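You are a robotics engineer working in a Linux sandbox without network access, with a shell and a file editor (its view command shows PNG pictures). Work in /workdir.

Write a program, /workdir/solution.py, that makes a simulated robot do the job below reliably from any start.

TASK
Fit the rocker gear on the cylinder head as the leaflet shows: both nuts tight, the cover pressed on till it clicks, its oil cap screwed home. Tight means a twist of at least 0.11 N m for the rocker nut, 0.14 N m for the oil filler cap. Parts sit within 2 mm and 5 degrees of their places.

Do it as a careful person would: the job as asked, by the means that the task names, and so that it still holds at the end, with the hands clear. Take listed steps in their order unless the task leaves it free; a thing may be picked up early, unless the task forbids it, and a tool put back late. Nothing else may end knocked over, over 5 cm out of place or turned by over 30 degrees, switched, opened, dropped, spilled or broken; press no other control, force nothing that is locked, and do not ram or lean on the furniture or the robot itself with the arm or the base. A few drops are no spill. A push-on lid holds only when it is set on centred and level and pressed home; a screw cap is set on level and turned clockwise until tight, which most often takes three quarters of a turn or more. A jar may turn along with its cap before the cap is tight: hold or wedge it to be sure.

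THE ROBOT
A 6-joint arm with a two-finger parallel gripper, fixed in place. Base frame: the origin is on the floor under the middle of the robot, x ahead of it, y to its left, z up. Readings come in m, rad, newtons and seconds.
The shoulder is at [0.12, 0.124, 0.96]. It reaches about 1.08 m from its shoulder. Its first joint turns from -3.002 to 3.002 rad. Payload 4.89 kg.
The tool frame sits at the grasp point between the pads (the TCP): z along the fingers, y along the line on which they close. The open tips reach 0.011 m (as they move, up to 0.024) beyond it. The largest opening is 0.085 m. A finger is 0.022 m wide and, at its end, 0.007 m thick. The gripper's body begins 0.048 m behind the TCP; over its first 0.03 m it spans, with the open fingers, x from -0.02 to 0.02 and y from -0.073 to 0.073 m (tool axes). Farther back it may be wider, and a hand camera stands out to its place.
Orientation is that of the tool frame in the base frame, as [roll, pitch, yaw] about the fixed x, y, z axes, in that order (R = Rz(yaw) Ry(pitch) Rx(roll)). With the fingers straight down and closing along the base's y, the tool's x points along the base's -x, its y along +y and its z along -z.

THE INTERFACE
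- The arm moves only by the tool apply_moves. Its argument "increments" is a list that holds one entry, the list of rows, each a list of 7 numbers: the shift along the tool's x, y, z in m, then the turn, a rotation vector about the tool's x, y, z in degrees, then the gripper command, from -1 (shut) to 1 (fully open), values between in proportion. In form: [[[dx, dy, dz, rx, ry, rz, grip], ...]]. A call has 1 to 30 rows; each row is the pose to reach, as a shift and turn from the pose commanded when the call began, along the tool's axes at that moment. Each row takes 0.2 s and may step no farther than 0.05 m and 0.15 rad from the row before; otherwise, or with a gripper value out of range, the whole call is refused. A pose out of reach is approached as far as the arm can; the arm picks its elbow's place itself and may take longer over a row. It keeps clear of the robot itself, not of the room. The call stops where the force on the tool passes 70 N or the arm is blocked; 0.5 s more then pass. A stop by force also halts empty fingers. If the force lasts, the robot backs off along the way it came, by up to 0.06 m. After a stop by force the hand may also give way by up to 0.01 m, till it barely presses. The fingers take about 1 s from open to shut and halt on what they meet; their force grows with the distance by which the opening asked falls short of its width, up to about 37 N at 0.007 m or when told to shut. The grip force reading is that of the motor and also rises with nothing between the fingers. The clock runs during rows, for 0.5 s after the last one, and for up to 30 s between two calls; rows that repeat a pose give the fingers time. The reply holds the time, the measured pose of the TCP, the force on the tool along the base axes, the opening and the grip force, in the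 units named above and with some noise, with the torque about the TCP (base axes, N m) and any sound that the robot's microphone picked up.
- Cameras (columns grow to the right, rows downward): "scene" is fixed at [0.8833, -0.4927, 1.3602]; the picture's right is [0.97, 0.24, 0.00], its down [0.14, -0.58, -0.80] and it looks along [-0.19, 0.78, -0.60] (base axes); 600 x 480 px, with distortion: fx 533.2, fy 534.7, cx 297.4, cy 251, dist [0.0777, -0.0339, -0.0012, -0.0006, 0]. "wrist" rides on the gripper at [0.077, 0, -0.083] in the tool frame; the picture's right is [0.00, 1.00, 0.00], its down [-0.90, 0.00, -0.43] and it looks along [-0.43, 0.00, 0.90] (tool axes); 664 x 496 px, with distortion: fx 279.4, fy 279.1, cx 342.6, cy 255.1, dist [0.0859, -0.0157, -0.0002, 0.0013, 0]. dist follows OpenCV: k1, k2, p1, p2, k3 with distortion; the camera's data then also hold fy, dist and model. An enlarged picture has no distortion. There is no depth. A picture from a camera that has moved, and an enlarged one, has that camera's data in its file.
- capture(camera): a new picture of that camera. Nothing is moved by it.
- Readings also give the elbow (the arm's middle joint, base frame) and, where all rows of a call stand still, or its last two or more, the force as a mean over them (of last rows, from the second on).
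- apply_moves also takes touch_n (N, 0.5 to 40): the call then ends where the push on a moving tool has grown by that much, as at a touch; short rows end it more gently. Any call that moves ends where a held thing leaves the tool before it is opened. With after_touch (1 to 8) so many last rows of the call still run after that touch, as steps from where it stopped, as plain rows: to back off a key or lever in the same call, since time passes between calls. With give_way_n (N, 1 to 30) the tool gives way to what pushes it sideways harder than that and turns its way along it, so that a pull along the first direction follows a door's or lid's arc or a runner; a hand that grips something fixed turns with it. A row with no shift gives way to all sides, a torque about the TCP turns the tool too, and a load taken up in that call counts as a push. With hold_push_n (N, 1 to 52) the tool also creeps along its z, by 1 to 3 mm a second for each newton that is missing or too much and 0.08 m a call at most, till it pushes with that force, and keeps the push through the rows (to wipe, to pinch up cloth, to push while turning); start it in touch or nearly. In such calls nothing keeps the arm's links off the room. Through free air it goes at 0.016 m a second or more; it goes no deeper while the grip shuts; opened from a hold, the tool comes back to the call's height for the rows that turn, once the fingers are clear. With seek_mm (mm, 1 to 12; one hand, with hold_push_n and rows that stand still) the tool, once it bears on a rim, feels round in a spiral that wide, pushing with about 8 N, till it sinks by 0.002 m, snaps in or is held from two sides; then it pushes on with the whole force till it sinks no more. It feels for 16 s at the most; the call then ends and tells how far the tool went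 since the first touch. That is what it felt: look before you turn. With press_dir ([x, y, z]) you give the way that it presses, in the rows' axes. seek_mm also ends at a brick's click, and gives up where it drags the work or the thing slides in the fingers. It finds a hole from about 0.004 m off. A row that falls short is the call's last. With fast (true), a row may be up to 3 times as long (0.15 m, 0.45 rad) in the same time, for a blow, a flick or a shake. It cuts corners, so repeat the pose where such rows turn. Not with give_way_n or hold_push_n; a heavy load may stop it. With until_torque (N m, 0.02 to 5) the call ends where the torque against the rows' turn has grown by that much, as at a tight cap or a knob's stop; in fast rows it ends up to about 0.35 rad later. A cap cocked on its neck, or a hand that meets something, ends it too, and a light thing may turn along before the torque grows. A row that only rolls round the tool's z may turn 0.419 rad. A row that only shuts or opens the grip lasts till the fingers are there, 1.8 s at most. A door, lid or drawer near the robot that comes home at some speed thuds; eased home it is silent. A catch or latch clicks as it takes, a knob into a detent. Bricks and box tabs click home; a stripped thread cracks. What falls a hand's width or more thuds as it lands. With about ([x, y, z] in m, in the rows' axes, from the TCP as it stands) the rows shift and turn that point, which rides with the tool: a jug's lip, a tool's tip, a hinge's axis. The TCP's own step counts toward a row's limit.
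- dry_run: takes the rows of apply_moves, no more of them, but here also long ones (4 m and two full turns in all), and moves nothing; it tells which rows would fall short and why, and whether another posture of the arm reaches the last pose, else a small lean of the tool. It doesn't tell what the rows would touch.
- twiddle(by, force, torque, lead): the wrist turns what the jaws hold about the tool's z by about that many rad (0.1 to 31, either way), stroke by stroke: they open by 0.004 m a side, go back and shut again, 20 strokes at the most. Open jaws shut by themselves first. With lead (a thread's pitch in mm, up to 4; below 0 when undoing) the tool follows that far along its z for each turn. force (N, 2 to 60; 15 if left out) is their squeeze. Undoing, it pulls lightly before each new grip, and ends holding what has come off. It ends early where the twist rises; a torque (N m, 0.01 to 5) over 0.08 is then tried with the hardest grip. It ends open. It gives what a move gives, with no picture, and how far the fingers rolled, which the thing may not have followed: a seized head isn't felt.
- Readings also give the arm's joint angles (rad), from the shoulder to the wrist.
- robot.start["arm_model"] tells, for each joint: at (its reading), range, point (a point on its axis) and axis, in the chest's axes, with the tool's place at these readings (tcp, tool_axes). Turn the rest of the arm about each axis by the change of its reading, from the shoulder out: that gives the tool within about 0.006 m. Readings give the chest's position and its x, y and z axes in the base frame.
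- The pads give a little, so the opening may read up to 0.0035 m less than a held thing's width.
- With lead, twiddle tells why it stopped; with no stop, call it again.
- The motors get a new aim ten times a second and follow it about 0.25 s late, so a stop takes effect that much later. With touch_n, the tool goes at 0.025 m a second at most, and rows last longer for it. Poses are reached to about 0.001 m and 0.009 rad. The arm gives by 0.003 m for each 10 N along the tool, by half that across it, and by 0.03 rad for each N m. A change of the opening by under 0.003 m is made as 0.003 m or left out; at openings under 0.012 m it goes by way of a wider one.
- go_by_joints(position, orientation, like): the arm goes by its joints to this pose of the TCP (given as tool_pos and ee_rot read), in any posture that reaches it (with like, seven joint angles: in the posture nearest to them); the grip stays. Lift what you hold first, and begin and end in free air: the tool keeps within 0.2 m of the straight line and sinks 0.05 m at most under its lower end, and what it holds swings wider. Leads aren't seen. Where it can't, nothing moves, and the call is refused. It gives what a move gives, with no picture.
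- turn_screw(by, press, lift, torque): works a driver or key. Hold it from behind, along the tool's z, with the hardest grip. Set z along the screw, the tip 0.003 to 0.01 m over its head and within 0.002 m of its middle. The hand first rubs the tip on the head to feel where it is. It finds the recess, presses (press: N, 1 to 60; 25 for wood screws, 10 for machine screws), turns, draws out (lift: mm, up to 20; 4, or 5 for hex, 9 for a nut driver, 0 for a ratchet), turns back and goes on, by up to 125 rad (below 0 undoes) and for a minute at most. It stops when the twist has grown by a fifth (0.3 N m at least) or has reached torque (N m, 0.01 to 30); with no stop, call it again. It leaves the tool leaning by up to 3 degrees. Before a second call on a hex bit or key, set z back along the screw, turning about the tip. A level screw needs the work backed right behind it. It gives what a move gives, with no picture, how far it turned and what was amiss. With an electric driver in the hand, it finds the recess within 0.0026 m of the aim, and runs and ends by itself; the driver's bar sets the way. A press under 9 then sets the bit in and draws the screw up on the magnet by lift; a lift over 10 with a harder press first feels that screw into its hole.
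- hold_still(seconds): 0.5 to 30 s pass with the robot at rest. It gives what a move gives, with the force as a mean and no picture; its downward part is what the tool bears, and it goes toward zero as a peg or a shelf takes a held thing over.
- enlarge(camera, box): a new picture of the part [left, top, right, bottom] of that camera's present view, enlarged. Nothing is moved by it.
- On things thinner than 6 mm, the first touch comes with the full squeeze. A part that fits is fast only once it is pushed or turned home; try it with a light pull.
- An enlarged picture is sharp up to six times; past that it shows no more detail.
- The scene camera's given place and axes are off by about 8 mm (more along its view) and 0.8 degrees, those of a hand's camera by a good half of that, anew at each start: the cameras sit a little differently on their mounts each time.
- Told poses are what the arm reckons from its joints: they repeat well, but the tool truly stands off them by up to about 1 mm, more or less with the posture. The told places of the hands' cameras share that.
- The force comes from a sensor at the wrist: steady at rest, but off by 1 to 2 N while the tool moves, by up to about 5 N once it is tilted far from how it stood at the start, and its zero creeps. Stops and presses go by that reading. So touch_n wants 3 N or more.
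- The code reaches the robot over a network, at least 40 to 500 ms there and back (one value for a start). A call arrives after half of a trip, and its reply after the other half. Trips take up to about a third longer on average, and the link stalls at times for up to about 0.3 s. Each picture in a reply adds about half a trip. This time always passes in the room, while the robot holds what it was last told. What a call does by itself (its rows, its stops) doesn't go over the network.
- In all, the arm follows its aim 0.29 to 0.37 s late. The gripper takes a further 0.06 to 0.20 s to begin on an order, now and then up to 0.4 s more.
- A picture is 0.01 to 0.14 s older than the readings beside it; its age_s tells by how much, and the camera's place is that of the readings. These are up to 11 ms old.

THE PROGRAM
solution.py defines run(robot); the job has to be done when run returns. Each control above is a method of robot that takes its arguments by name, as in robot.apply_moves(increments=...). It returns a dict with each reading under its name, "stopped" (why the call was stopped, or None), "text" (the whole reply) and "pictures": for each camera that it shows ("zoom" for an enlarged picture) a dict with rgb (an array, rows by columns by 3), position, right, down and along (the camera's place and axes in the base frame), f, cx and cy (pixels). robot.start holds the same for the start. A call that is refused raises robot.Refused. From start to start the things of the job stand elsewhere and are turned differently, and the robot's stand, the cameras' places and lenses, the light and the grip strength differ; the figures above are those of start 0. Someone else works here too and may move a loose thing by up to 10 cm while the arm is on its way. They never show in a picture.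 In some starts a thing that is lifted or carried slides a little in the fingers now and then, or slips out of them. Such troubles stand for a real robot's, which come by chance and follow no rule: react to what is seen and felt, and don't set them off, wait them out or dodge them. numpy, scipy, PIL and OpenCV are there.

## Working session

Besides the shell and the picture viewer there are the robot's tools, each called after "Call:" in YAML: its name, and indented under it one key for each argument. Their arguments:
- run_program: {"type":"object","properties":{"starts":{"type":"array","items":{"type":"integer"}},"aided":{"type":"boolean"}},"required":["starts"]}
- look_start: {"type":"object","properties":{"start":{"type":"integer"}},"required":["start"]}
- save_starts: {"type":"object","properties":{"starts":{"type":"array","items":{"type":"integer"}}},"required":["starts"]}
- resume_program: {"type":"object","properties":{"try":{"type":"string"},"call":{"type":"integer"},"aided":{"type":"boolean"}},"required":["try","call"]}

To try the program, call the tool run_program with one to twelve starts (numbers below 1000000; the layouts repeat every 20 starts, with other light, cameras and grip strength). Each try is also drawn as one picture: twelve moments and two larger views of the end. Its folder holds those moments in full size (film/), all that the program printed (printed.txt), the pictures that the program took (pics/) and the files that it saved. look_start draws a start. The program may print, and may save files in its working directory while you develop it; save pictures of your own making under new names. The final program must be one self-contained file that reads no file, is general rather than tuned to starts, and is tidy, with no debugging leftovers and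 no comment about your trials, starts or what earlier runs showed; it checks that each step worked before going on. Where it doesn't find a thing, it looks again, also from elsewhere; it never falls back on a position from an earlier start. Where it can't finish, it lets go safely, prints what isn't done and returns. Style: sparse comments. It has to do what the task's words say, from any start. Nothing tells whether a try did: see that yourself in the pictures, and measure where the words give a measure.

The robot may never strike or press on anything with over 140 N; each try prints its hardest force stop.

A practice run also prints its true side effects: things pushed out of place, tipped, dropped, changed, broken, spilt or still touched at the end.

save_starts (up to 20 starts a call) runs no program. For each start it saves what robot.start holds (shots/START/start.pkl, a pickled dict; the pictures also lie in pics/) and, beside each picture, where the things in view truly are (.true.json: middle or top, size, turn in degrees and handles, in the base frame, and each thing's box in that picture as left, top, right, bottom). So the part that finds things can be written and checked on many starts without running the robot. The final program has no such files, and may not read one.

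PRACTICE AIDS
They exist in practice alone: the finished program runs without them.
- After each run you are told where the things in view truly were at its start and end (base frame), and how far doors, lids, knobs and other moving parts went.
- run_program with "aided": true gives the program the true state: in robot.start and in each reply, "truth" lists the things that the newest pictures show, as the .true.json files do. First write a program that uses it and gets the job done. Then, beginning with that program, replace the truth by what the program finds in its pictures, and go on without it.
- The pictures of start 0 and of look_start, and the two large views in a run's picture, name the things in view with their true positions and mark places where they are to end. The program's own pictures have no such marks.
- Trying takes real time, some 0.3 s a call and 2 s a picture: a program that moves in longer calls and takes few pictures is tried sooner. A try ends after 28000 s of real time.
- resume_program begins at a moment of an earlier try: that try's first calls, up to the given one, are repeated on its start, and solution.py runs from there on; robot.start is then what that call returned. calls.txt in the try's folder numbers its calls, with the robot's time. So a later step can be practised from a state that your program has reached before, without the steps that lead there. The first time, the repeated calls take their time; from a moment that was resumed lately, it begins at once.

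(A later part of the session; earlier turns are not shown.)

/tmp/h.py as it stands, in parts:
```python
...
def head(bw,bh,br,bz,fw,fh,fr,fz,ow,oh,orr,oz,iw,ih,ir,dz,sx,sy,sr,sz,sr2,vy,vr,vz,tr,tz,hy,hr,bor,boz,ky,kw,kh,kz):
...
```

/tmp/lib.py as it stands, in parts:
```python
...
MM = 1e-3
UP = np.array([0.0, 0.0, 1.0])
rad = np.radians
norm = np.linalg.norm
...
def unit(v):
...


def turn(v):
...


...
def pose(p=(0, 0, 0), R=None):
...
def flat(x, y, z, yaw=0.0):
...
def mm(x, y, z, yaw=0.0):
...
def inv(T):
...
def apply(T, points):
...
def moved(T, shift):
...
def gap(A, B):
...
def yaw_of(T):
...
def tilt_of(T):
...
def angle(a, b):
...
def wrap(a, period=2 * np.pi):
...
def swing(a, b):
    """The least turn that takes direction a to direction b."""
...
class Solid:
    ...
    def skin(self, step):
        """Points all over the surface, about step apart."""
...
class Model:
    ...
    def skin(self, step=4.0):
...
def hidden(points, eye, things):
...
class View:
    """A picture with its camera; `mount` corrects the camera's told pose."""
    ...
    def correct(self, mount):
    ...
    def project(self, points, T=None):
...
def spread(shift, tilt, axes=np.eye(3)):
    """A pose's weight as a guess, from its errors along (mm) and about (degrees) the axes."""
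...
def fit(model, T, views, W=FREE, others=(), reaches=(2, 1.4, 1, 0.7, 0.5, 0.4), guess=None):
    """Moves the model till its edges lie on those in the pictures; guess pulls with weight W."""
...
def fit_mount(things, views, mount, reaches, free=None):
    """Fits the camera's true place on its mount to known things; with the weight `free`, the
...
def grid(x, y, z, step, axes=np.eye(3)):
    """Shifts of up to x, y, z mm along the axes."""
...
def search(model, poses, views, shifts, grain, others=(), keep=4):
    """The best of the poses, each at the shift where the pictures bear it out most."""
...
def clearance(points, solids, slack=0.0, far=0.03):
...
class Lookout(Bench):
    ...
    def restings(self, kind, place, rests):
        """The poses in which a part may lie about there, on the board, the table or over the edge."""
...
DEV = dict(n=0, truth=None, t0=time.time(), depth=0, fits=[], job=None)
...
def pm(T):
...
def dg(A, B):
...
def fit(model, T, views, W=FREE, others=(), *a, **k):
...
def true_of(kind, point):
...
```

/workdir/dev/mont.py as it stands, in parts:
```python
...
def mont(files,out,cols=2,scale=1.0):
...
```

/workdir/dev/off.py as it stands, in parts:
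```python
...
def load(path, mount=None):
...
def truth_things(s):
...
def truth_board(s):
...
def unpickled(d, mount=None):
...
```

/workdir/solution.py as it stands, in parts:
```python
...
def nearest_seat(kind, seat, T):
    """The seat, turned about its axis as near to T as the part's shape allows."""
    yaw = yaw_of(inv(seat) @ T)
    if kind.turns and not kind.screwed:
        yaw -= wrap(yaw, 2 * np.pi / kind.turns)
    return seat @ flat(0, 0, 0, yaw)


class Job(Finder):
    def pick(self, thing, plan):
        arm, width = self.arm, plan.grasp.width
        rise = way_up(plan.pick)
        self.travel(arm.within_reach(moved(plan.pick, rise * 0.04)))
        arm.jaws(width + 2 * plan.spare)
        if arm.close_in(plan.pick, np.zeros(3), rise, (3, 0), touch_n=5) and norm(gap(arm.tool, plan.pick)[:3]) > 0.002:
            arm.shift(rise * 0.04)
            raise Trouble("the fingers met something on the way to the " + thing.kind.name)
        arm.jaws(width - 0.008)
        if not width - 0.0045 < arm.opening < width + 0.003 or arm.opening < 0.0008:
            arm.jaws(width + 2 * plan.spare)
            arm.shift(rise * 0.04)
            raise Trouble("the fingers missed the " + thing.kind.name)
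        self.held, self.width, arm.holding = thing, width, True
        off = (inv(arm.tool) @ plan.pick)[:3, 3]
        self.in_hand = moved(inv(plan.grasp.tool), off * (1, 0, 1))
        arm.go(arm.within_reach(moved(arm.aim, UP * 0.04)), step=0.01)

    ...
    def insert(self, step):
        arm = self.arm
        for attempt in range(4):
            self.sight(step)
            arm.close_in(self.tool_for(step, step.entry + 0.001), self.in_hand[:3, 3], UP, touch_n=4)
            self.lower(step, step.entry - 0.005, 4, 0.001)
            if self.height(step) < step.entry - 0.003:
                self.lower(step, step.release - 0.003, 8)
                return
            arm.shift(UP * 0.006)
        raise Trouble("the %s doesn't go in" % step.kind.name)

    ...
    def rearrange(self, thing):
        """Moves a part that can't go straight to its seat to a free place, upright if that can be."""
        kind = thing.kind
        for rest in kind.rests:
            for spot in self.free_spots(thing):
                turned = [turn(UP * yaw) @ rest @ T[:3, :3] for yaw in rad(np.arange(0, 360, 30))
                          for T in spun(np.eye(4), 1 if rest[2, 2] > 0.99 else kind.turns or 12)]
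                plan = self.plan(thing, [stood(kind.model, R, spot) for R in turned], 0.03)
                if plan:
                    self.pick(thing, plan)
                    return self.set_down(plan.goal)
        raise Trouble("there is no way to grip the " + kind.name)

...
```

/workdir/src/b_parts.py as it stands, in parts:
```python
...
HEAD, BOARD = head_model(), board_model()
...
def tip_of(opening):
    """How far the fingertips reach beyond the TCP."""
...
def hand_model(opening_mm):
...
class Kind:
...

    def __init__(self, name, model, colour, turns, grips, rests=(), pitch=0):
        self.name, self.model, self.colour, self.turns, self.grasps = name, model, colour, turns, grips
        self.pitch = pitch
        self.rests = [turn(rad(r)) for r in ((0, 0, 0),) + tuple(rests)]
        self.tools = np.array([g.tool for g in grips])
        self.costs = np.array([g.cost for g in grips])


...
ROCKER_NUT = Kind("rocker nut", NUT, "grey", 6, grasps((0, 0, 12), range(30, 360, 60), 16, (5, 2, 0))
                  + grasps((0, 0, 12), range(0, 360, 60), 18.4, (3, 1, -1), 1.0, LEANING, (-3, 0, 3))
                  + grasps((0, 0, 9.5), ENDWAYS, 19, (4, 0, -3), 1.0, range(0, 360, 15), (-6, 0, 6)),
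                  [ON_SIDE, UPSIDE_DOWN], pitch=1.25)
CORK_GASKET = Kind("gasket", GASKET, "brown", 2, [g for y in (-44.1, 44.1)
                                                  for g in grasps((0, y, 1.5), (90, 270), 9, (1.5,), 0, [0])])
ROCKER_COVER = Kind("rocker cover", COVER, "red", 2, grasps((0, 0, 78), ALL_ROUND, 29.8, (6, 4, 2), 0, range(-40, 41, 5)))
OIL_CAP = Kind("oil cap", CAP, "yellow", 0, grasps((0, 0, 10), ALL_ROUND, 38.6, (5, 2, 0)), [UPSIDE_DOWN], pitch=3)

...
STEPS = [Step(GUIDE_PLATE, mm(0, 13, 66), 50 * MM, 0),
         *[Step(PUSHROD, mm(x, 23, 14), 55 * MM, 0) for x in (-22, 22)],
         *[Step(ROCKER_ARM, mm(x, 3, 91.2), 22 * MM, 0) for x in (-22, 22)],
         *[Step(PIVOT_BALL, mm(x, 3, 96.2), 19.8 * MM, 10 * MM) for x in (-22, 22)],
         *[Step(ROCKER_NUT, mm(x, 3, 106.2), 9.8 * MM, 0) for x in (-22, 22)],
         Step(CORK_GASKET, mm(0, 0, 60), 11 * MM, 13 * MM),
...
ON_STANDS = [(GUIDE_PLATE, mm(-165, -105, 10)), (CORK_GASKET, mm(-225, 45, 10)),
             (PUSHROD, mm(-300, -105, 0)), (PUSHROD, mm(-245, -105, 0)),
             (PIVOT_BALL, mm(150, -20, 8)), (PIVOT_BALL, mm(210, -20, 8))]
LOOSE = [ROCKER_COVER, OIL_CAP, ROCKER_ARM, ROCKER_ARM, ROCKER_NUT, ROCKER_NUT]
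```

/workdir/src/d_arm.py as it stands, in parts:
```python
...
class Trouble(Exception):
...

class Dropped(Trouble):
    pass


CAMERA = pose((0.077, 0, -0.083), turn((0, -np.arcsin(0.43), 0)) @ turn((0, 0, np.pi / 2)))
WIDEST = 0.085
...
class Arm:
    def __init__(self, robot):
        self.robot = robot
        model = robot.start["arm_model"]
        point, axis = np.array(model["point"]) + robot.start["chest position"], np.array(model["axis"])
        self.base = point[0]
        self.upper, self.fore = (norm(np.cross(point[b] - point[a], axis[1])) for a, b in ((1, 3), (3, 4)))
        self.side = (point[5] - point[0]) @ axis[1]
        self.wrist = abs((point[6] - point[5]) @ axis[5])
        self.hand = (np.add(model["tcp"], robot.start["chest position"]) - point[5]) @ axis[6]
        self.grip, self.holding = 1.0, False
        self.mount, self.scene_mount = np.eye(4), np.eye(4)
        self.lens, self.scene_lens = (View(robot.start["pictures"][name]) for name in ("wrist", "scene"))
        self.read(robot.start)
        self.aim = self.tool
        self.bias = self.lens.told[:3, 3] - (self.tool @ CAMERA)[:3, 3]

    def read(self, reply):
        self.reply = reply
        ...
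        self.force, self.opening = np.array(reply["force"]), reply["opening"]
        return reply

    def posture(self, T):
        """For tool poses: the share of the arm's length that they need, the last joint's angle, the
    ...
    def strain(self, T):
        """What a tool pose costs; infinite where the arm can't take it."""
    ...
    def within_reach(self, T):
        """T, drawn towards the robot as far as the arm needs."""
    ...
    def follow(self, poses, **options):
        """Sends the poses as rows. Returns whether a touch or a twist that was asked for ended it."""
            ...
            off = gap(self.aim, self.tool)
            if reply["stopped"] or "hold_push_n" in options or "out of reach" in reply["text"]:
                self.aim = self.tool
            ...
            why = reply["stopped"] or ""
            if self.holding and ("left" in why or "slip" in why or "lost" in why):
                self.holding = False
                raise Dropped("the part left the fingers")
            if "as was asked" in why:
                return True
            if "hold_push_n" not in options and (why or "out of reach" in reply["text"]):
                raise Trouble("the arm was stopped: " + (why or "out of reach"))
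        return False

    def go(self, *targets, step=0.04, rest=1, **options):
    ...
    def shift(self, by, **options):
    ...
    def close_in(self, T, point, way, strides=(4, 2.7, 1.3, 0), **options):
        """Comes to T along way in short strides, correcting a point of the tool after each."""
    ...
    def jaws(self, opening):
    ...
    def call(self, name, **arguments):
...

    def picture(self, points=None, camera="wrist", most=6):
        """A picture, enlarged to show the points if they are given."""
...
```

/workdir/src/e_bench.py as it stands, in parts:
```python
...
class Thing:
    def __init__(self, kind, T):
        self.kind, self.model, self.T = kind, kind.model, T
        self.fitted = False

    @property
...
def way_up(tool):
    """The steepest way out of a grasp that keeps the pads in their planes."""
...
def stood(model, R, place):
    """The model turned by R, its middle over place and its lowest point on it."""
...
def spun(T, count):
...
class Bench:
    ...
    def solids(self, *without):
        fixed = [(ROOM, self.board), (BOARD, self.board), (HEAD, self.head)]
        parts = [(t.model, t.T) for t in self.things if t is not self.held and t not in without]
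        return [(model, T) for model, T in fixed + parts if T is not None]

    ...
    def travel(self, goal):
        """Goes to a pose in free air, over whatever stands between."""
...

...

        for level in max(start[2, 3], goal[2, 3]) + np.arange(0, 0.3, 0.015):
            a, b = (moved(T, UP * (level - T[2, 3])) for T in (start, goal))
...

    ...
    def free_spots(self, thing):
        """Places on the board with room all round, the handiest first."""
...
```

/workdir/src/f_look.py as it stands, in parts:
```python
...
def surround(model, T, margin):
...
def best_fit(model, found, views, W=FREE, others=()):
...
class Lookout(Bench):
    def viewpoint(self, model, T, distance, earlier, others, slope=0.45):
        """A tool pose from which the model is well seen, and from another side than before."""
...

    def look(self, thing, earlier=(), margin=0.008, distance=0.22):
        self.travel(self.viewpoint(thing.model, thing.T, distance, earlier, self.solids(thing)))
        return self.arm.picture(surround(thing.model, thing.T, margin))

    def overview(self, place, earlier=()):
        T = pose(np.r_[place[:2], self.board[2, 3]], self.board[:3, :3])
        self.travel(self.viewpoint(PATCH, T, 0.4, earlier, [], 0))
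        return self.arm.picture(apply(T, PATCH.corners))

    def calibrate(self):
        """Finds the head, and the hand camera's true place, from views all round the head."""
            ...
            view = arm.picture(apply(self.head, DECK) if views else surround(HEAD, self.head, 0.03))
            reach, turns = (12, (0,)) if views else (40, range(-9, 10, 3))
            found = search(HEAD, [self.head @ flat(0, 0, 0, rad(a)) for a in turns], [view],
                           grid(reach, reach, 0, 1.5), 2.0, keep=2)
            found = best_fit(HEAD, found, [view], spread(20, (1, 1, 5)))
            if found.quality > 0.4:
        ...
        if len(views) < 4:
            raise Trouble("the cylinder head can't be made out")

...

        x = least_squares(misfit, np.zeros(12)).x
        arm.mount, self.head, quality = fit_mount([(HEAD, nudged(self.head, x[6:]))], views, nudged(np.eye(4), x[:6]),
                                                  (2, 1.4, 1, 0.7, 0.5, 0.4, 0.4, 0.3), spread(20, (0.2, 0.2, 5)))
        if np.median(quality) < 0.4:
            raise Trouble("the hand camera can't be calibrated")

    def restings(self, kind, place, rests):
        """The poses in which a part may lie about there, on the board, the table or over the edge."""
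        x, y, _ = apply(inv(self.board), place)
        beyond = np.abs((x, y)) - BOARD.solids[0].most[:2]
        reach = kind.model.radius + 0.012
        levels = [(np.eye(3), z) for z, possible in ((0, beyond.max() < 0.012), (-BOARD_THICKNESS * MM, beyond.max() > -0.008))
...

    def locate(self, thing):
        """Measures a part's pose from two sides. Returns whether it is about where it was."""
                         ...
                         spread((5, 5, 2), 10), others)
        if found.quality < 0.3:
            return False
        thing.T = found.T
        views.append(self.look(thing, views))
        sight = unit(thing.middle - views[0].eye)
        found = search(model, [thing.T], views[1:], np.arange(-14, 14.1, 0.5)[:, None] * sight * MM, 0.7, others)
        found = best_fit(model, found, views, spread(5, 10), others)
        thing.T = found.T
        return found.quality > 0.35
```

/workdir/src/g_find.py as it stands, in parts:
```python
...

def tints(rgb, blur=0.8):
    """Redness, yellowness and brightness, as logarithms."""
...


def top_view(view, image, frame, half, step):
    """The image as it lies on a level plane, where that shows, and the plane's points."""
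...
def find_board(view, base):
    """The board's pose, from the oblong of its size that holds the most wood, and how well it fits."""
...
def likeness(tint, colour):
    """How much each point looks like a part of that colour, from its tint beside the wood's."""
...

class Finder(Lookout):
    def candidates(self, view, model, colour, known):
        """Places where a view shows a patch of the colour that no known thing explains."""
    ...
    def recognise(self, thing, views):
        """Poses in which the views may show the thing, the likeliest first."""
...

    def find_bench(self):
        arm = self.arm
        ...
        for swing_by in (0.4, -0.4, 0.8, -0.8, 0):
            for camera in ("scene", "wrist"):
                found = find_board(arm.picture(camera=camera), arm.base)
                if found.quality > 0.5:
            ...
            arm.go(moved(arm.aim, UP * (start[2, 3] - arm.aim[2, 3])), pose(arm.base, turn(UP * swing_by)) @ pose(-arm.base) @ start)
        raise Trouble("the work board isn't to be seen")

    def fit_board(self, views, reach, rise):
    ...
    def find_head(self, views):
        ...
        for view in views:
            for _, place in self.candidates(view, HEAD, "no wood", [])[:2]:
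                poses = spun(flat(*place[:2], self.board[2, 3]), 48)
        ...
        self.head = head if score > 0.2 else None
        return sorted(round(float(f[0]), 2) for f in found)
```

```bash
cd /workdir; python3 - <<'EOF'
p='src/g_find.py'; s=open(p).read()
s=s.replace("        return sorted(round(float(f[0]), 2) for f in found)\n","")
s+='''
    def tiles(self):
        return [apply(self.board, (x, -0.02, 0)) for x in (-0.28, 0, 0.28)]

    def survey(self):
        self.find_bench()
        views = []
        for _ in range(3):
            views = [self.overview(place, views[k:k + 1]) for k, place in enumerate(self.tiles())]
            self.fit_board(views, 54, 49)
            self.find_head(views)
            if self.head is not None and self.calibrate():
                break
        else:
            raise Trouble("the cylinder head can't be made out")
        for view in views:
            view.correct(self.arm.mount)
        self.board[2, 3] = self.head[2, 3]
        self.fit_board(views, 27, 0)
        self.things = [Thing(kind, self.board @ T) for kind, T in ON_STANDS]
        for kind in LOOSE:
            thing = Thing(kind, self.board)
            found = self.recognise(thing, views)
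            thing.T, thing.lost = (found[0][1], False) if found else (thing.T, True)
            self.things.append(thing)

    def seek(self, thing):
        """Looks for a thing that isn't where it was: first about there, then all over the bench."""
        near, tried, seen = thing.middle, [], {}
        places = [near] + sorted(self.tiles(), key=lambda place: norm(place - near))
        for k in 2 * list(range(len(places))):
            thing.lost = True
            seen[k] = [self.overview(places[k], seen.get(k, ()))]
            for _, T in self.recognise(thing, seen[k])[:3]:
                if sum(norm(T[:3, 3] - place) < 0.015 for place in tried) < 2:
                    tried.append(T[:3, 3])
                    thing.T, thing.lost = T, False
                    if self.locate(thing):
                        return True
        thing.T, thing.lost = pose(near), True
        return False

    def shows(self, view, thing):
        found = fit(thing.model, thing.T, [view], spread(1.5, 3), self.solids(thing)[1:], (2.5, 1.4, 1, 0.7))
        return found.points < 12 or found.quality > 0.3

    def find(self, thing):
        """Measures a thing's pose, and makes sure of what lies round it."""
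        if not thing.lost:
            view = self.overview(thing.middle)
            gone = [other for other in self.things if not other.fitted and not other.lost
                    and norm(other.middle - thing.middle) < 0.2 and not self.shows(view, other)]
            for other in gone:
                if other is not thing:
                    self.seek(other)
        if (thing.lost or not self.locate(thing)) and not self.seek(thing):
            raise Stuck("the %s isn't to be found" % thing.kind.name)
'''
open(p,'w').write(s)

p='src/e_bench.py'; s=open(p).read()
s=s.replace("        self.fitted = False\n","        self.fitted = self.lost = False\n")
s=s.replace("if t is not self.held and t not in without]","if not t.lost and t is not self.held and t not in without]")
s=s.replace('''        for level in max(start[2, 3], goal[2, 3]) + np.arange(0, 0.3, 0.015):''','''        level = max(start[2, 3], goal[2, 3])
        if norm(goal[:2, 3] - start[:2, 3]) > 0.17:
            level = max(level, self.board[2, 3] + 0.1 + max(0.025, start[2, 3] - apply(start, load)[:, 2].min()))
        for level in level + np.arange(0, 0.3, 0.015):''')
open(p,'w').write(s)

p='src/d_arm.py'; s=open(p).read()
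s=s.replace('''class Dropped(Trouble):
    pass
''','''class Stuck(Exception):
    """A trouble that another try won't mend."""
''')
s=s.replace('''        self.grip, self.holding = 1.0, False
''','''        self.grip, self.holding, self.heard = 1.0, False, ""
''')
s=s.replace('''        return reply

    def posture''','''        self.heard += reply["text"].partition("heard:")[2]
        return reply

    def posture''')
s=s.replace('''            if self.holding and ("left" in why or "slip" in why or "lost" in why):
                self.holding = False
                raise Dropped("the part left the fingers")
''','''            if self.holding and ("left" in why or "slip" in why or self.opening < (self.grip + 1) * WIDEST / 2 + 0.0007):
                self.holding = False
                raise Trouble("the part left the fingers")
''')
s=s.replace('''            if reply["stopped"] or "hold_push_n" in options or "out of reach" in reply["text"]:''','''            if reply["stopped"] or "out of reach" in reply["text"]:''')
s=s.replace('''            if "hold_push_n" not in options and (why or "out of reach" in reply["text"]):''','''            if why or "out of reach" in reply["text"]:''')
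s=s.replace('''        self.mount, self.scene_mount = np.eye(4), np.eye(4)
        self.lens, self.scene_lens = (View(robot.start["pictures"][name]) for name in ("wrist", "scene"))
''','''        self.lens, self.mount = View(robot.start["pictures"]["wrist"]), np.eye(4)
''')
old=s[s.index("    def picture(self"):]
new='''    def picture(self, points=None):
        """A picture from the hand's camera, enlarged to show the points if they are given."""
        size, reply = self.lens.size, None
        if points is not None:
            pixels = self.lens.project(points, self.tool @ CAMERA @ self.mount)
            low, high = np.clip(pixels.min(0), 0, size), np.clip(pixels.max(0), 0, size)
            half = size / 2 * max(((high - low) / size).max() * 1.06, 1 / 6)
            if half[0] < 0.42 * size[0]:
                middle = np.clip((low + high) / 2, half, size - half)
                reply = self.robot.enlarge(camera="wrist", box=[int(v) for v in (*(middle - half), *(middle + half))])
        reply = reply or self.robot.capture(camera="wrist")
        if "tool_pos" in reply:
            self.read(reply)
        view = View(reply["pictures"].get("zoom") or reply["pictures"]["wrist"])
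        self.bias = 0.85 * self.bias + 0.15 * (view.told[:3, 3] - (self.tool @ CAMERA)[:3, 3])
        view.told = moved(view.told, -self.bias)
        view.tool = view.told @ inv(CAMERA)
        view.hand = [(hand_model(round(self.opening / MM)), view.tool)]
        view.correct(self.mount)
        return view

    def scene(self):
        return View(self.robot.capture(camera="scene")["pictures"]["scene"])
'''
s=s.replace(old,new)
open(p,'w').write(s)

p='src/g_find.py'; s=open(p).read()
s=s.replace('''            for camera in ("scene", "wrist"):
                found = find_board(arm.picture(camera=camera), arm.base)''','''            for camera in (arm.scene, arm.picture):
                found = find_board(camera(), arm.base)''')
s=s.replace('''raise Trouble("the work board''','''raise Stuck("the work board''').replace('''raise Trouble("the cylinder head''','''raise Stuck("the cylinder head''')
open(p,'w').write(s)

p='src/f_look.py'; s=open(p).read()
s=s.replace('''            reach, turns = (12, (0,)) if views else (40, range(-9, 10, 3))
            found = search(HEAD, [self.head @ flat(0, 0, 0, rad(a)) for a in turns], [view],
                           grid(reach, reach, 0, 1.5), 2.0, keep=2)
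''','''            turns = (0,) if views else (-3, 0, 3, 177, 180, 183)
            found = search(HEAD, [self.head @ flat(0, 0, 0, rad(a)) for a in turns], [view],
                           grid(18, 18, 24, (1.5, 1.5, 6)), 2.0)
''')
s=s.replace('''            raise Trouble("the cylinder head can't be made out")''','''            return False''')
s=s.replace('''        if np.median(quality) < 0.4:
            raise Trouble("the hand camera can't be calibrated")
''','''        return np.median(quality) > 0.5
''')
s=s.replace("x = least_squares(misfit, np.zeros(12)).x",'x = least_squares(misfit, np.zeros(12), loss="soft_l1", f_scale=0.001).x')
s=s.replace('''        found = best_fit(model, found, views, spread(5, 10), others)
        thing.T = found.T
        return found.quality > 0.35
''','''        found = best_fit(model, found, views, spread(5, 10), others)
        normals = model.solids[0].normals @ found.T[:3, :3].T
        below = normals[normals[:, 2].argmin()]
        if angle(below, -UP) < rad(6):
            level = pose(R=swing(below, -UP) @ found.T[:3, :3])
            level = moved(level, apply(found.T, model.middle) - apply(level, model.middle))
            level = fit(model, level, views, spread(2, (0.03, 0.03, 3)), others, (1, 0.7, 0.5, 0.4))
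            found = level if level.quality > found.quality - 0.05 else found
        if found.quality > 0.45:
            thing.T = found.T
        return found.quality > 0.45
''')
s=s.replace('''        if found.quality < 0.3:
            return False
        thing.T = found.T
        views.append(self.look(thing, views))
        sight = unit(thing.middle - views[0].eye)
        found = search(model, [thing.T], views[1:],''','''        if found.quality < 0.3:
            return False
        views.append(self.look(thing, views, found.T))
        sight = unit(apply(found.T, model.middle) - views[0].eye)
        found = search(model, [found.T], views[1:],''')
s=s.replace('''    def look(self, thing, earlier=(), margin=0.008, distance=0.22):
        self.travel(self.viewpoint(thing.model, thing.T, distance, earlier, self.solids(thing)))
        return self.arm.picture(surround(thing.model, thing.T, margin))
''','''    def look(self, thing, earlier=(), T=None, margin=0.008):
        T = thing.T if T is None else T
        self.travel(self.viewpoint(thing.model, T, 0.22, earlier, self.solids(thing)))
        return self.arm.picture(surround(thing.model, T, margin))
''')
s=s.replace('''        T = pose(np.r_[place[:2], self.board[2, 3]], self.board[:3, :3])
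''','''        x, y, _ = apply(inv(self.board), place)
        T = self.board @ flat(np.clip(x, -0.36, 0.36), np.clip(y, -0.12, 0.08), 0)
''')
open(p,'w').write(s)

p='src/b_parts.py'; s=open(p).read()
s=s.replace("rests=(), pitch=0):","rests=(), pitch=0, torque=0):").replace("        self.pitch = pitch\n","        self.pitch, self.torque = pitch, torque\n")
s=s.replace("pitch=1.25)","pitch=1.25, torque=0.18)").replace("pitch=3)","pitch=3, torque=0.22)")
open(p,'w').write(s)
EOF
cat > src/h_job.py <<'EOF'


# ---------------------------------------------------------------- handling

def nearest_seat(kind, seat, T):
    """The seat, turned about its axis as near to T as the part's shape allows."""
    yaw = yaw_of(inv(seat) @ T)
    if kind.turns and not kind.pitch:
        yaw -= wrap(yaw, 2 * np.pi / kind.turns)
    return seat @ flat(0, 0, 0, yaw)


def pivoted(T, point, by):
    return pose(point, turn(by)) @ pose(-point) @ T


class Handler(Finder):
    def pick(self, thing, plan):
        arm, width, name = self.arm, plan.grasp.width, thing.kind.name
        rise = way_up(plan.pick)
        self.travel(arm.within_reach(moved(plan.pick, rise * 0.04)))
        arm.jaws(width + 2 * plan.spare)
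        if not self.shows(arm.picture(surround(thing.model, thing.T, 0.008)), thing):
            raise Trouble("the %s has moved" % name)
        if arm.close_in(plan.pick, np.zeros(3), rise, (3, 0), touch_n=5) and norm(gap(arm.tool, plan.pick)[:3]) > 0.002:
            raise Trouble("the fingers met something on the way to the " + name)
        arm.jaws(width - 0.008)
        if not max(width - 0.0045, 0.0007) < arm.opening < width + 0.003:
            arm.jaws(width + 2 * plan.spare)
            raise Trouble("the fingers missed the " + name)
        self.held, self.width, arm.holding = thing, width, True
        off = (inv(arm.tool) @ plan.pick)[:3, 3]
        self.in_hand = moved(inv(plan.grasp.tool), off * (1, 0, 1))
        arm.go(arm.within_reach(moved(arm.aim, UP * 0.04)), step=0.01)

    def let_go(self):
        arm = self.arm
        self.held.T = arm.tool @ self.in_hand
        self.held, arm.holding = None, False
        arm.jaws(max(self.width + 0.008, 0.013))
        arm.go(arm.within_reach(moved(arm.aim, way_up(arm.aim) * 0.045)), step=0.01)

    def sight(self, target=None):
        """Measures how the part sits in the fingers and, with the target in the picture, the head."""
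        arm, model = self.arm, self.held.model
        points = surround(model, arm.tool @ self.in_hand, 0.008)
        view = arm.picture(points if target is None else np.r_[points, surround(model, target, 0.006)])
        T, axes = view.tool @ self.in_hand, view.tool[:3, :3]
        found = fit(model, T, [view], spread((0.6, 0.3, 0.3), (0.5, 0.5, 1), axes), reaches=(1.4, 1, 0.7, 0.5, 0.4))
        pads = apply(view.tool, (0, 0, tip_of(self.width) - 0.004))
        slid = search(model, [pivoted(T, pads, axes[:, 1] * rad(a)) for a in range(-24, 25, 4)], [view],
                      grid(8, 0, 12, 0.7, axes), 0.7)
        slid = best_fit(model, slid, [view], spread((3, 0.3, 3), (0.5, 6, 1), axes))
        if slid.quality > found.quality + 0.08:
            found = slid
        self.in_hand = inv(view.tool) @ found.T
        if target is not None:
            self.head = fit(HEAD, self.head, [view], spread((0.4, 0.4, 0.15), 0.05),
                            self.solids()[3:] + [(model, found.T)], (1, 0.7, 0.5, 0.4)).T

    def set_down(self, goal):
        arm = self.arm
        self.travel(arm.within_reach(moved(goal @ inv(self.in_hand), UP * 0.03)))
        self.sight()
        tool = goal @ inv(self.in_hand)
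        if not arm.go(moved(tool, UP * 0.005), step=0.005, touch_n=4):
            arm.go(moved(tool, -UP * 0.004), step=0.001, touch_n=3)
        self.let_go()

    def put_aside(self):
        """Sets the held part down on a free place, the way up that it is."""
        arm, thing = self.arm, self.held
        thing.T = arm.tool @ self.in_hand
        goals = [stood(thing.model, turn(UP * yaw) @ thing.T[:3, :3], spot)
                 for spot in self.free_spots(thing) for yaw in rad(np.arange(0, 360, 30))]
        self.set_down(min(goals, key=lambda T: arm.strain(T @ inv(self.in_hand))))

    def rearrange(self, thing):
        """Moves a part that can't go straight to its seat to a free place, upright if that can be."""
        kind = thing.kind
        for rest in kind.rests:
            for spot in self.free_spots(thing):
                turned = [turn(UP * yaw) @ rest @ T[:3, :3] for yaw in rad(np.arange(0, 360, 30))
                          for T in spun(np.eye(4), 1 if rest[2, 2] > 0.99 else kind.turns or 12)]
                plan = self.plan(thing, [stood(kind.model, R, spot) for R in turned], 0.03)
                if plan:
                    self.pick(thing, plan)
                    return self.set_down(plan.goal)
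        raise Trouble("there is no way to grip the " + kind.name)

    def fetch(self, thing, step):
        """Brings a part to over its seat."""
        arm, kind = self.arm, thing.kind
        for _ in range(5):
            self.find(thing)
            goals = spun(moved(self.head @ step.seat, UP * step.release), 24 if kind.pitch else kind.turns or 24)
            plan = self.plan(thing, goals, step.entry + 0.02, kind.pitch > 0)
            if plan:
                break
            self.rearrange(thing)
        else:
            raise Trouble("the %s can't be stood upright" % kind.name)
        self.pick(thing, plan)
        goal = plan.goal
        if kind.pitch:
            goal = min(goals, key=lambda T: abs(arm.posture(T @ plan.grasp.tool).roll + 2.3))
        rise = max(self.head[2, 3] + 0.14 - goal[2, 3], step.entry + 0.02)
        self.travel(moved(goal, UP * rise) @ inv(self.in_hand))
        self.sight()


# ---------------------------------------------------------------- the job

class Job(Handler):
    def seat_for(self, step, height):
        return moved(nearest_seat(step.kind, self.head @ step.seat, self.arm.tool @ self.in_hand), UP * height)

    def tool_for(self, step, height):
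        return self.seat_for(step, height) @ inv(self.in_hand)

    def height(self, step):
        return (self.arm.tool @ self.in_hand)[2, 3] - (self.head @ step.seat)[2, 3]

    def lower(self, step, height, force, pace=0.002):
        return self.arm.go(moved(self.arm.aim, UP * (height - self.height(step))), step=pace, touch_n=force)

    def insert(self, step):
        """Enters the held part; where it meets the rim of its hole, tries a little to the side."""
        arm = self.arm
        for aside in ((0, 0), (0, 0), (0.9, 0), (-0.9, 0), (0, 0.9), (0, -0.9), (1.8, 0), (-1.8, 0)):
            arm.go(moved(arm.aim, UP * max(step.entry + 0.006 - self.height(step), 0)),
                   self.tool_for(step, step.entry + 0.008), step=0.005, touch_n=6)
            self.sight(self.seat_for(step, step.entry))
            free = arm.force
            arm.close_in(self.tool_for(step, step.entry + 0.001) @ mm(*aside, 0), self.in_hand[:3, 3], UP, touch_n=4)
            self.lower(step, step.entry - 0.005, 4, 0.001)
            if self.catch_thread(step, free) if step.kind.pitch else self.height(step) < step.entry - 0.003:
                return free
        raise Trouble("the %s doesn't go in" % step.kind.name)

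    def slide_home(self, step, free):
        arm = self.arm
        for _ in range(4):
            self.lower(step, step.release - 0.003, 8)
            if self.height(step) < step.release + 0.002:
                break
            arm.shift((arm.force - free).clip(-6, 6) * (1, 1, 0) * 0.15 * MM + UP * 0.001)

    def catch_thread(self, step, free):
        """Gives the part its first half turn. Returns whether it then holds against a light pull."""
        arm = self.arm
        start, axis = arm.aim, (arm.tool @ self.in_hand)[:3, 3]
        arm.follow([moved(pivoted(start, axis, -UP * a), -UP * (1 + step.kind.pitch * a / (2 * np.pi)) * MM)
                    for a in np.arange(0, 3.2, 0.14)])
        rest = moved(arm.tool, -UP * 0.0002)
        arm.go(moved(rest, UP * 0.002), step=0.001, rest=3)
        if arm.force[2] - free[2] < -2:
            arm.go(rest)
            return True
        arm.go(moved(start, UP * 0.008) @ inv(start) @ arm.aim, moved(start, UP * 0.008))
        return False

    def tighten(self, step):
        """Screws the part down, with the hand square on its axis. Returns whether it came tight."""
        arm, kind = self.arm, step.kind
        arm.holding = False
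        arm.jaws(self.width + 0.008)
        part = arm.tool @ self.in_hand
        tool = flat(*(self.head @ step.seat)[:2, 3], part[2, 3], yaw_of(part))
        tool = min((tool @ g.tool for g in kind.grasps if g.square and not g.cost), key=lambda T: norm(gap(arm.tool, T)[3:]))
        arm.go(tool, touch_n=5)
        self.in_hand = inv(tool) @ part
        left = (step.entry / MM / kind.pitch + 0.5) * 2 * np.pi
        for by in np.diff(np.linspace(0, left, int(left / 28) + 2)):
            reply = arm.call("twiddle", by=float(by), force=20, torque=kind.torque, lead=kind.pitch)
            if "rose to the torque" in reply["text"]:
                return True
        return False

    def press(self, free):
        """Pushes the held part down till it clicks."""
        arm = self.arm
        for _ in range(16):
            clicked = "snap" in arm.heard or "click" in arm.heard
            if arm.force[2] - free[2] > (30 if clicked else 52):
                break
            arm.shift(-UP * 0.002)
        arm.go(moved(arm.tool, UP * 0.0003))
        if "snap" not in arm.heard and "click" not in arm.heard:
            raise Trouble("the %s doesn't click" % self.held.kind.name)

    def hang_gasket(self, step):
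        """Lowers the gasket over the rim, its far side first, till the inner finger meets the rim."""
        arm = self.arm
        arm.go(self.tool_for(step, 0.06), step=0.01, touch_n=6)
        self.sight(self.seat_for(step, step.entry))
        tool = self.tool_for(step, step.entry + 0.0005)
        far = unit(((tool @ self.in_hand)[:3, 3] - tool[:3, 3]) * (1, 1, 0))
        tool = pivoted(tool, apply(tool, (0, 0, tip_of(self.width))), np.cross(UP, far) * rad(5))
        if arm.go(moved(tool, UP * 0.014), step=0.01, touch_n=6):
            raise Trouble("the gasket met something")
        arm.close_in(moved(tool, UP * 0.008), self.in_hand[:3, 3], UP, touch_n=4)
        arm.go(moved(tool, -UP * 0.002), step=0.001, touch_n=3)

    def place(self, step):
        """Fits the held part and lets go. Returns False if it was felt not to be home."""
        done, self.arm.heard = True, ""
        if step.kind is CORK_GASKET:
            self.hang_gasket(step)
        else:
            free = self.insert(step)
            if step.kind.pitch:
                done = self.tighten(step)
            elif step.kind is ROCKER_COVER:
                self.press(free)
            else:
                self.slide_home(step, free)
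        self.let_go()
        return done

    def seated(self, thing, step):
        """Whether the part is seen in its place. Its pose is left as it was seen."""
        kind, others = thing.kind, self.solids(thing)[2:]
        seat = thing.T = nearest_seat(kind, self.head @ step.seat, thing.T)
        poses = spun(seat, 72)[:12] if kind is ROCKER_NUT else [seat]
        views = [self.arm.picture(surround(thing.model, seat, 0.012))]
        for _ in range(3):
            found = search(thing.model, poses, views, grid(0, 0, 10, 0.7) + UP * 0.008, 0.8, others, 2)
            found = best_fit(thing.model, found, views, spread((0.7, 0.7, 4), 3), others)
            off = gap(nearest_seat(kind, seat, found.T), found.T)
            if found.quality > 0.45 and norm(off[:3]) < 0.0015 and norm(off[3:]) < rad(4):
                thing.T = found.T
                return True
            if len(views) < 3:
                views.append(self.look(thing, views, margin=0.012))
        thing.T = found.T
        return False

    def recover(self):
        arm = self.arm
        if self.held and not arm.holding:
            self.held.T, self.held.lost = arm.tool @ self.in_hand, True
            self.held = None
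            arm.jaws(self.width + 0.008)
        arm.go(arm.within_reach(moved(arm.tool, way_up(arm.tool) * 0.06)), step=0.01)
        if self.held:
            self.put_aside()

    def do(self, step):
        thing = min((t for t in self.things if t.kind is step.kind and not t.fitted),
                    key=lambda t: t.lost + norm(t.middle - self.head[:3, 3]))
        shaken = False
        for _ in range(8):
            try:
                if shaken:
                    self.recover()
                shaken = False
                self.fetch(thing, step)
                if self.place(step) & self.seated(thing, step):
                    thing.fitted = True
                    return
            except Trouble as trouble:
                print("%s; trying again" % trouble)
                shaken = True
        raise Stuck("the %s doesn't stay in its place" % step.kind.name)

    def retire(self):
        arm = self.arm
        if self.held:
            self.recover()
        if self.head is not None:
            arm.go(arm.within_reach(moved(arm.aim, UP * max(self.head[2, 3] + 0.3 - arm.aim[2, 3], 0))))


def run(robot):
    job, todo = Job(robot), list(STEPS)
    try:
        job.survey()
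        while todo:
            job.do(todo[0])
            todo.pop(0)
    except (Trouble, Stuck, robot.Refused) as trouble:
        print("Stopped: %s. Not fitted: %s." % (trouble, ", ".join(step.kind.name for step in todo)))
    try:
        job.retire()
    except (Trouble, robot.Refused) as trouble:
        print("The hand couldn't be cleared: %s." % trouble)
EOF
cat > /tmp/w9.py <<'EOF'
exec(open('/workdir/dev/off.py').read())
for s in range(20,30):
    d=pickle.load(open(f'/workdir/runs/011_start{s}/survey.pkl','rb'))
    views=[unpickled(v) for v in d['views']]
    job=Job.__new__(Job); job.things=[]; job.held=None
    th=[t for t in truth_things(s) if t['name']=='small cylinder head'][0]; c=th['centre']
    job.head=H=flat(c[0],c[1],0.732,rad(th['yaw']))@mm(0,8,0); job.board=truth_board(s)
    m0=np.eye(4)
    if s==27: m0=pose(R=turn((rad(-1.3),0,0)))
    m,_,q=fit_mount([(HEAD,H),(BOARD,job.board)],views,m0,(9,6,4,3,2,1.4,1))
    job.fit_board(views,27,0)
    job.things=[Thing(kind,job.board@T) for kind,T in ON_STANDS]
    DEV['truth']=truth_things(s); t=time.time()
    print(s,'mount',pm(m),'board',dg(truth_board(s),job.board))
    for kind in LOOSE:
        thing=Thing(kind,job.board); found=job.recognise(thing,views)
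        if found:
            thing.T=found[0][1]; job.things.append(thing)
            mid=lambda T:apply(T,kind.model.middle)
            rest=[round(float(a),2) for a,T in found if norm(mid(T)-thing.middle)>0.03]
            print('  ',kind.name,'%.2f'%found[0][0],rest[:4],'tilt %.0f'%np.degrees(tilt_of(thing.T)),'yaw %.0f'%np.degrees(yaw_of(thing.T)),true_of(kind,thing.middle)[:-16])
        else: print('  ',kind.name,'MISSING')
    print('   %.1fs'%(time.time()-t))
EOF
python3 /tmp/w9.py
```

```text
20 mount (3.63 -6.43 -4.06 | -0.7 -0.6 -0.4) board [-2.74 -2.46  0.03 -0.01 -0.01  0.75]
   rocker cover 0.78 [] tilt 0 yaw 27 true-est [2.01 1.16 0.69] yaw 27.0 tilt 0 
   oil cap 1.17 [0.66, 0.55, 0.46, 0.45] tilt 3 yaw 0 true-est [-1.22  0.27 -0.26] yaw -159.0 tilt 0 
   rocker arm 0.77 [0.77] tilt 4 yaw 55 true-est [ 2.26  5.45 -0.02] yaw 53.0 tilt 0 
   rocker arm 0.77 [] tilt 13 yaw 10 true-est [0.7  1.99 3.21] yaw 10.0 tilt 17
   rocker nut 1.06 [1.05, 1.02, 0.95, 0.93] tilt 94 yaw 76 true-est [ 501.02 -256.74   10.86] yaw 59.0 tilt 0 
   rocker nut 1.05 [1.02, 0.96, 0.95, 0.93] tilt 3 yaw 15 true-est [ 3.94  6.18 -0.49] yaw 14.0 tilt 0 
   17.3s
21 mount (3.95 8.01 6.18 | 0.7 -0.5 -0.4) board [-7.86 -1.7  -0.02 -0.01  0.   -0.33]
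   rocker cover 1.03 [0.52] tilt 1 yaw 165 true-est [ 2.12 -1.38  1.5 ] yaw -15.0 tilt 0 
   oil cap 1.14 [0.59] tilt 32 yaw -1 true-est [-1.3   1.18  0.19] yaw 2.0 tilt 30
   rocker arm 1.13 [0.88, 0.5] tilt 7 yaw 122 true-est [1.48 0.69 7.1 ] yaw 124.0 tilt 0 
   rocker arm 1.00 [0.88, 0.5, 0.44] tilt 7 yaw 123 true-est [1.58 0.67 7.39] yaw 124.0 tilt 0 
   rocker nut 1.28 [0.95, 0.92, 0.82, 0.81] tilt 0 yaw 1 true-est [ 2.25 -0.21 11.58] yaw 121.0 tilt 0 
   rocker nut 1.28 [0.95, 0.92, 0.82, 0.81] tilt 0 yaw 1 true-est [ 2.25 -0.21 11.58] yaw 121.0 tilt 0 
   24.3s
22 mount (-3.38 -2.65 5.71 | -0.3 0.5 -0.2) board [-1.49  1.45 -0.01 -0.01 -0.    0.  ]
   rocker cover 1.10 [0.69, 0.6, 0.55] tilt 2 yaw 135 true-est [ 0.61  0.24 -0.07] yaw -45.0 tilt 0 
   oil cap 1.27 [0.6, 0.54] tilt 2 yaw 1 true-est [-1.6  -0.96 -0.32] yaw -164.0 tilt 0 
   rocker arm 0.84 [0.8, 0.73, 0.49, 0.49] tilt 8 yaw -0 true-est [ 0.2  -1.16 -0.21] yaw 4.0 tilt 0 
   rocker arm 0.80 [0.62] tilt 1 yaw -158 true-est [-0.29 -0.6  -0.38] yaw -158.0 tilt 0 
   rocker nut 1.14 [1.06, 1.0, 0.94, 0.93] tilt 2 yaw 10 true-est [-0.93 -0.71 -0.44] yaw 70.0 tilt 0 
   rocker nut 1.06 [1.0, 0.94, 0.93, 0.91] tilt 79 yaw -45 true-est [ 20.82 -41.98 -13.76] yaw -47.0 tilt 90
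   29.2s
23 mount (3.49 0.52 3.08 | -0.5 -0.1 0.2) board [-0.27  0.35 -0.17 -0.01  0.01 -0.04]
   rocker cover 0.85 [] tilt 12 yaw 23 true-est [ 1.12 -2.19 -1.72] yaw -163.0 tilt 8
   oil cap 1.07 [0.73, 0.68, 0.53] tilt 4 yaw 1 true-est [-0.66 -0.68 -0.64] yaw -56.0 tilt 0 
   rocker arm 0.98 [0.96, 0.95, 0.54, 0.46] tilt 3 yaw -164 true-est [-1.75 -0.81 -0.13] yaw -164.0 tilt 0 
   rocker arm 0.96 [0.74] tilt 2 yaw 47 true-est [-0.51  0.55 -0.15] yaw 47.0 tilt 0 
   rocker nut 1.25 [1.16, 0.96, 0.95, 0.92] tilt 2 yaw -3 true-est [-0.82 -0.04 -0.07] yaw 58.0 tilt 0 
   rocker nut 1.16 [0.96, 0.95, 0.92, 0.85] tilt 1 yaw 39 true-est [-0.32  0.85 -0.27] yaw -21.0 tilt 0 
   26.3s
24 mount (0.04 -4.10 -3.87 | -0.1 0.2 0.3) board [-0.1  -0.12  0.04 -0.   -0.   -0.06]
   rocker cover 1.10 [0.94, 0.69, 0.68, 0.65] tilt 2 yaw 116 true-est [-2.62  0.61  0.24] yaw -64.0 tilt 0 
   oil cap 1.20 [0.62] tilt 32 yaw -1 true-est [-1.49  0.76  0.13] yaw -107.0 tilt 31 
   rocker arm 0.96 [0.91, 0.84, 0.73, 0.56] tilt 2 yaw -122 true-est [-2.38  0.35 -0.32] yaw -123.0 tilt 0 
   rocker arm 0.91 [0.77, 0.77] tilt 2 yaw 148 true-est [-2.93  0.14 -0.39] yaw 149.0 tilt 0 
   rocker nut 1.17 [1.01, 0.93, 0.92, 0.92] tilt 2 yaw 45 true-est [-1.05  0.39 -0.51] yaw 164.0 tilt 0 
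   rocker nut 1.01 [0.93, 0.92, 0.92, 0.82] tilt 8 yaw 49 true-est [-2.6   2.09 10.34] yaw -76.0 tilt 0 
   25.0s
25 mount (-1.03 -4.92 -6.55 | -1.0 0.1 0.4) board [-0.28  0.13 -0.   -0.01 -0.   -0.  ]
   rocker cover 1.07 [] tilt 0 yaw 154 true-est [-2.36 -0.14  1.28] yaw -26.0 tilt 0 
   oil cap 1.21 [0.57] tilt 2 yaw -1 true-est [-1.25 -0.84 -0.57] yaw 120.0 tilt 0 
   rocker arm 0.92 [0.9, 0.88, 0.55, 0.5] tilt 9 yaw 164 true-est [-3.02 -0.01  7.06] yaw 160.0 tilt 0 
   rocker arm 0.90 [0.76, 0.72, 0.71] tilt 2 yaw -121 true-est [ 1.5  -1.48 -0.34] yaw -120.0 tilt 0 
   rocker nut 1.12 [1.03, 1.02, 1.0, 0.99] tilt 2 yaw 48 true-est [-0.79 -1.95 -0.44] yaw -14.0 tilt 0 
   rocker nut 1.06 [1.02, 1.0, 0.99, 0.95] tilt 1 yaw 42 true-est [ 2.88 -0.22 -0.46] yaw -73.0 tilt 0 
   28.5s
26 mount (-0.60 2.65 0.14 | 0.0 -0.2 0.4) board [-0.68 -2.51  0.11 -0.01 -0.01 -0.36]
   rocker cover 0.96 [0.75, 0.48, 0.44] tilt 2 yaw 44 true-est [ 1.28 -1.63  0.02] yaw -137.0 tilt 0 
   oil cap 1.00 [0.69] tilt 4 yaw -1 true-est [-0.03  2.32 -3.75] yaw 83.0 tilt 28 
   rocker arm 1.01 [0.85, 0.78, 0.43] tilt 7 yaw 36 true-est [ 0.28  1.39 -0.98] yaw 36.0 tilt 0 
   rocker arm 0.85 [0.82] tilt 1 yaw 20 true-est [ 2.82 -0.19 -0.46] yaw 19.0 tilt 0 
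   rocker nut 0.88 [0.84, 0.84, 0.82, 0.82] tilt 63 yaw 67 true-est [ 456.97 -515.9     9.41] yaw -61.0 tilt 0 
   rocker nut 0.97 [0.84, 0.84, 0.82, 0.82] tilt 84 yaw 7 true-est [ 458.57 -516.6    11.11] yaw -61.0 tilt 0 
   27.4s
27 mount (-0.62 8.46 -5.81 | -0.1 0.3 -0.0) board [16.04 -0.83  0.04  0.   -0.01  0.97]
   rocker cover 0.80 [] tilt 1 yaw 52 true-est [-6.51 10.15 11.77] yaw 48.0 tilt 0 
   oil cap 1.28 [0.67, 0.66] tilt 1 yaw -0 true-est [-14.87   6.    -0.22] yaw 80.0 tilt 0 
   rocker arm 0.90 [0.83] tilt 4 yaw -100 true-est [-13.98   1.23  -0.17] yaw -102.0 tilt 0 
   rocker arm 0.83 [0.81, 0.65] tilt 21 yaw -135 true-est [-10.83   5.89  -0.05] yaw -137.0 tilt 19 
   rocker nut 1.22 [0.89, 0.89, 0.87, 0.85] tilt 1 yaw 30 true-est [-13.4    0.82  -0.43] yaw 147.0 tilt 0 
   rocker nut 0.89 [0.89, 0.87, 0.85, 0.74] tilt 92 yaw 92 true-est [ 14.33 -65.14  13.34] yaw 147.0 tilt 0 
   22.4s
28 mount (-0.87 2.21 2.06 | -0.2 0.6 0.4) board [-0.48 -0.1   0.02  0.   -0.01 -0.01]
   rocker cover 1.15 [0.59, 0.51, 0.41] tilt 0 yaw 19 true-est [ 0.67  1.06 -0.31] yaw -162.0 tilt 0 
   oil cap 1.19 [0.74, 0.69, 0.63, 0.49] tilt 36 yaw 3 true-est [ 0.34  0.55 -1.16] yaw -88.0 tilt 34 
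   rocker arm 0.98 [0.97, 0.57] tilt 2 yaw -83 true-est [-0.05  1.32 -0.35] yaw -81.0 tilt 0 
   rocker arm 0.97 [0.9] tilt 1 yaw 104 true-est [ 0.7   0.03 -0.15] yaw 103.0 tilt 0 
   rocker nut 1.22 [1.13, 1.05, 0.93, 0.89] tilt 1 yaw 2 true-est [-2.19  4.22 11.42] yaw -58.0 tilt 0 
   rocker nut 1.13 [1.1, 1.05, 0.93, 0.89] tilt 2 yaw 38 true-est [-0.07  0.52 -0.45] yaw -135.0 tilt 0 
   22.7s
29 mount (5.41 0.06 -5.82 | 0.3 -0.2 0.0) board [ 0.1  -0.12 -0.08 -0.01  0.    0.01]
   rocker cover 1.17 [0.76] tilt 10 yaw 144 true-est [-0.08  0.26 -1.29] yaw 144.0 tilt 9
   oil cap 1.18 [0.85, 0.69, 0.62, 0.62] tilt 1 yaw -0 true-est [-0.56 -1.15 -0.47] yaw -131.0 tilt 0 
   rocker arm 1.01 [0.86, 0.76, 0.56, 0.53] tilt 2 yaw -0 true-est [-2.84  0.53  0.01] yaw 0.0 tilt 0 
   rocker arm 0.86 [] tilt 18 yaw -169 true-est [-5.56  4.64  4.84] yaw -174.0 tilt 0 
   rocker nut 1.28 [1.19, 0.99, 0.94, 0.92] tilt 2 yaw 35 true-est [-3.52  0.73 -0.43] yaw 93.0 tilt 0 
   rocker nut 1.19 [0.99, 0.94, 0.92, 0.92] tilt 1 yaw 11 true-est [-0.27  4.66 11.46] yaw 73.0 tilt 0 
   30.0s
```

```bash
cd /workdir; python3 - <<'EOF'
p='src/g_find.py'; s=open(p).read()
old=s[s.index("class Finder(Lookout):"):s.index("    def find_bench")]
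new='''def peaks(like, points, model):
    size = min(model.radius, 1.5 * np.ptp(model.corners, axis=0).min())
    like, places = cv2.GaussianBlur(like, (0, 0), 0.45 * size / CELL), []
    while len(places) < 5 and like.max() > 0.12:
        places.append(points[np.unravel_index(like.argmax(), like.shape)])
        like[norm(points - places[-1], axis=-1) < 0.9 * model.radius + 0.006] = 0
    return places


def filled(like, points, eye, model, T):
    """How much more of the colour lies within the model's outline than round it."""
    near = norm(points - apply(T, model.middle), axis=-1) < 2 * model.radius
    inside = np.zeros(like.shape, np.uint8)
    inside[near] = hidden(points[near] - UP * 0.02 + (points[near] - eye) * (0.02 / (eye[2] - points[0, 0, 2])) + UP * 0.02, eye, [(model, T)])
    ring = cv2.dilate(inside, np.ones((11, 11))) - cv2.dilate(inside, np.ones((3, 3)))
    return (like * inside).sum() / (inside.sum() + 1) - (like * ring).sum() / (ring.sum() + 1)


class Finder(Lookout):
    def colour_map(self, view, colour, known):
        """Where on the bench a view shows the colour with no known thing to explain it."""
        tint, shown, points = top_view(view, tints(view.rgb), self.board @ mm(0, -18, 7), (0.48, 0.184), CELL)
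        on_board = shown & (np.abs(apply(inv(self.board), points)[..., :2]) < (0.35, 0.15)).all(-1)
        wood = np.median(tint[on_board], 0) if on_board.any() else 0
        like = likeness((tint - wood) * shown[..., None], colour) * (on_board if colour == "no wood" else shown)
        explained = np.zeros(like.shape, np.uint8)
        explained[like > 0] = hidden(points[like > 0], view.eye, known + view.hand)
        return like * (1 - cv2.dilate(explained, np.ones((5, 5)))), points

    def recognise(self, thing, views):
        """Poses in which the views may show the thing, the likeliest first."""
        kind, model, known, found = thing.kind, thing.model, self.solids(thing)[1:], []
        reach, grain = model.radius / MM * 0.4 + 5, np.clip(model.radius / MM / 25, 1.0, 2.5)
        for view in views:
            like, points = self.colour_map(view, kind.colour, known)
            for place in peaks(like, points, model):
                poses = search(model, self.restings(kind, place, kind.rests), [view], grid(reach, reach, 0, grain), grain, known, 12)
                poses = [(score, T) for score, T in poses if clearance(apply(T, model.skin()), known) > -0.004]
                if poses:
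                    seen = best_fit(model, poses[:2], [view], spread((5, 5, 1), 5), known)
                    found.append((seen.quality + filled(like, points, view.eye, model, seen.T), seen.T))
        return sorted((f for f in found if f[0] > 0.5), key=lambda f: -f[0])

'''
new=new.replace("hidden(points[near] - UP * 0.02 + (points[near] - eye) * (0.02 / (eye[2] - points[0, 0, 2])) + UP * 0.02, eye, [(model, T)])","hidden(points[near] + 0.06 * (points[near] - eye), eye, [(model, T)])")
s=s.replace(old,new)
s=s.replace('''            for _, place in self.candidates(view, HEAD, "no wood", [])[:2]:''','''            for place in peaks(*self.colour_map(view, "no wood", []), HEAD)[:2]:''')
s=s.replace('''def tints(rgb''','''CELL = 0.002


def tints(rgb''')
open(p,'w').write(s)
EOF
cat > /tmp/w10.py <<'EOF'
exec(open('/workdir/dev/off.py').read())
ims=[]
for s,k in ((20,0),(22,2),(26,0),(27,2),(25,1)):
    d=pickle.load(open(f'/workdir/runs/011_start{s}/survey.pkl','rb'))
    views=[unpickled(v) for v in d['views']]
    job=Job.__new__(Job); job.things=[]; job.held=None
    th=[t for t in truth_things(s) if t['name']=='small cylinder head'][0]; c=th['centre']
    job.head=H=flat(c[0],c[1],0.732,rad(th['yaw']))@mm(0,8,0); job.board=truth_board(s)
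    m,_,q=fit_mount([(HEAD,H),(BOARD,job.board)],views,np.eye(4),(15,12,9,6,4,3,2,1.4,1))
    job.things=[Thing(kind,job.board@T) for kind,T in ON_STANDS]
    v=views[k]
    like,pts=job.colour_map(v,'grey',job.solids()[1:])
    rgb,_,_=top_view(v,v.rgb,job.board@mm(0,-18,7),(0.48,0.184),CELL)
    ims+=[rgb[::-1,:,::-1],cv2.cvtColor((like[::-1]*255).astype(np.uint8),cv2.COLOR_GRAY2BGR)]
mont(ims,'/tmp/m0.png',2,1.6)
EOF
python3 /tmp/w10.py
```

```text
(no output)
```

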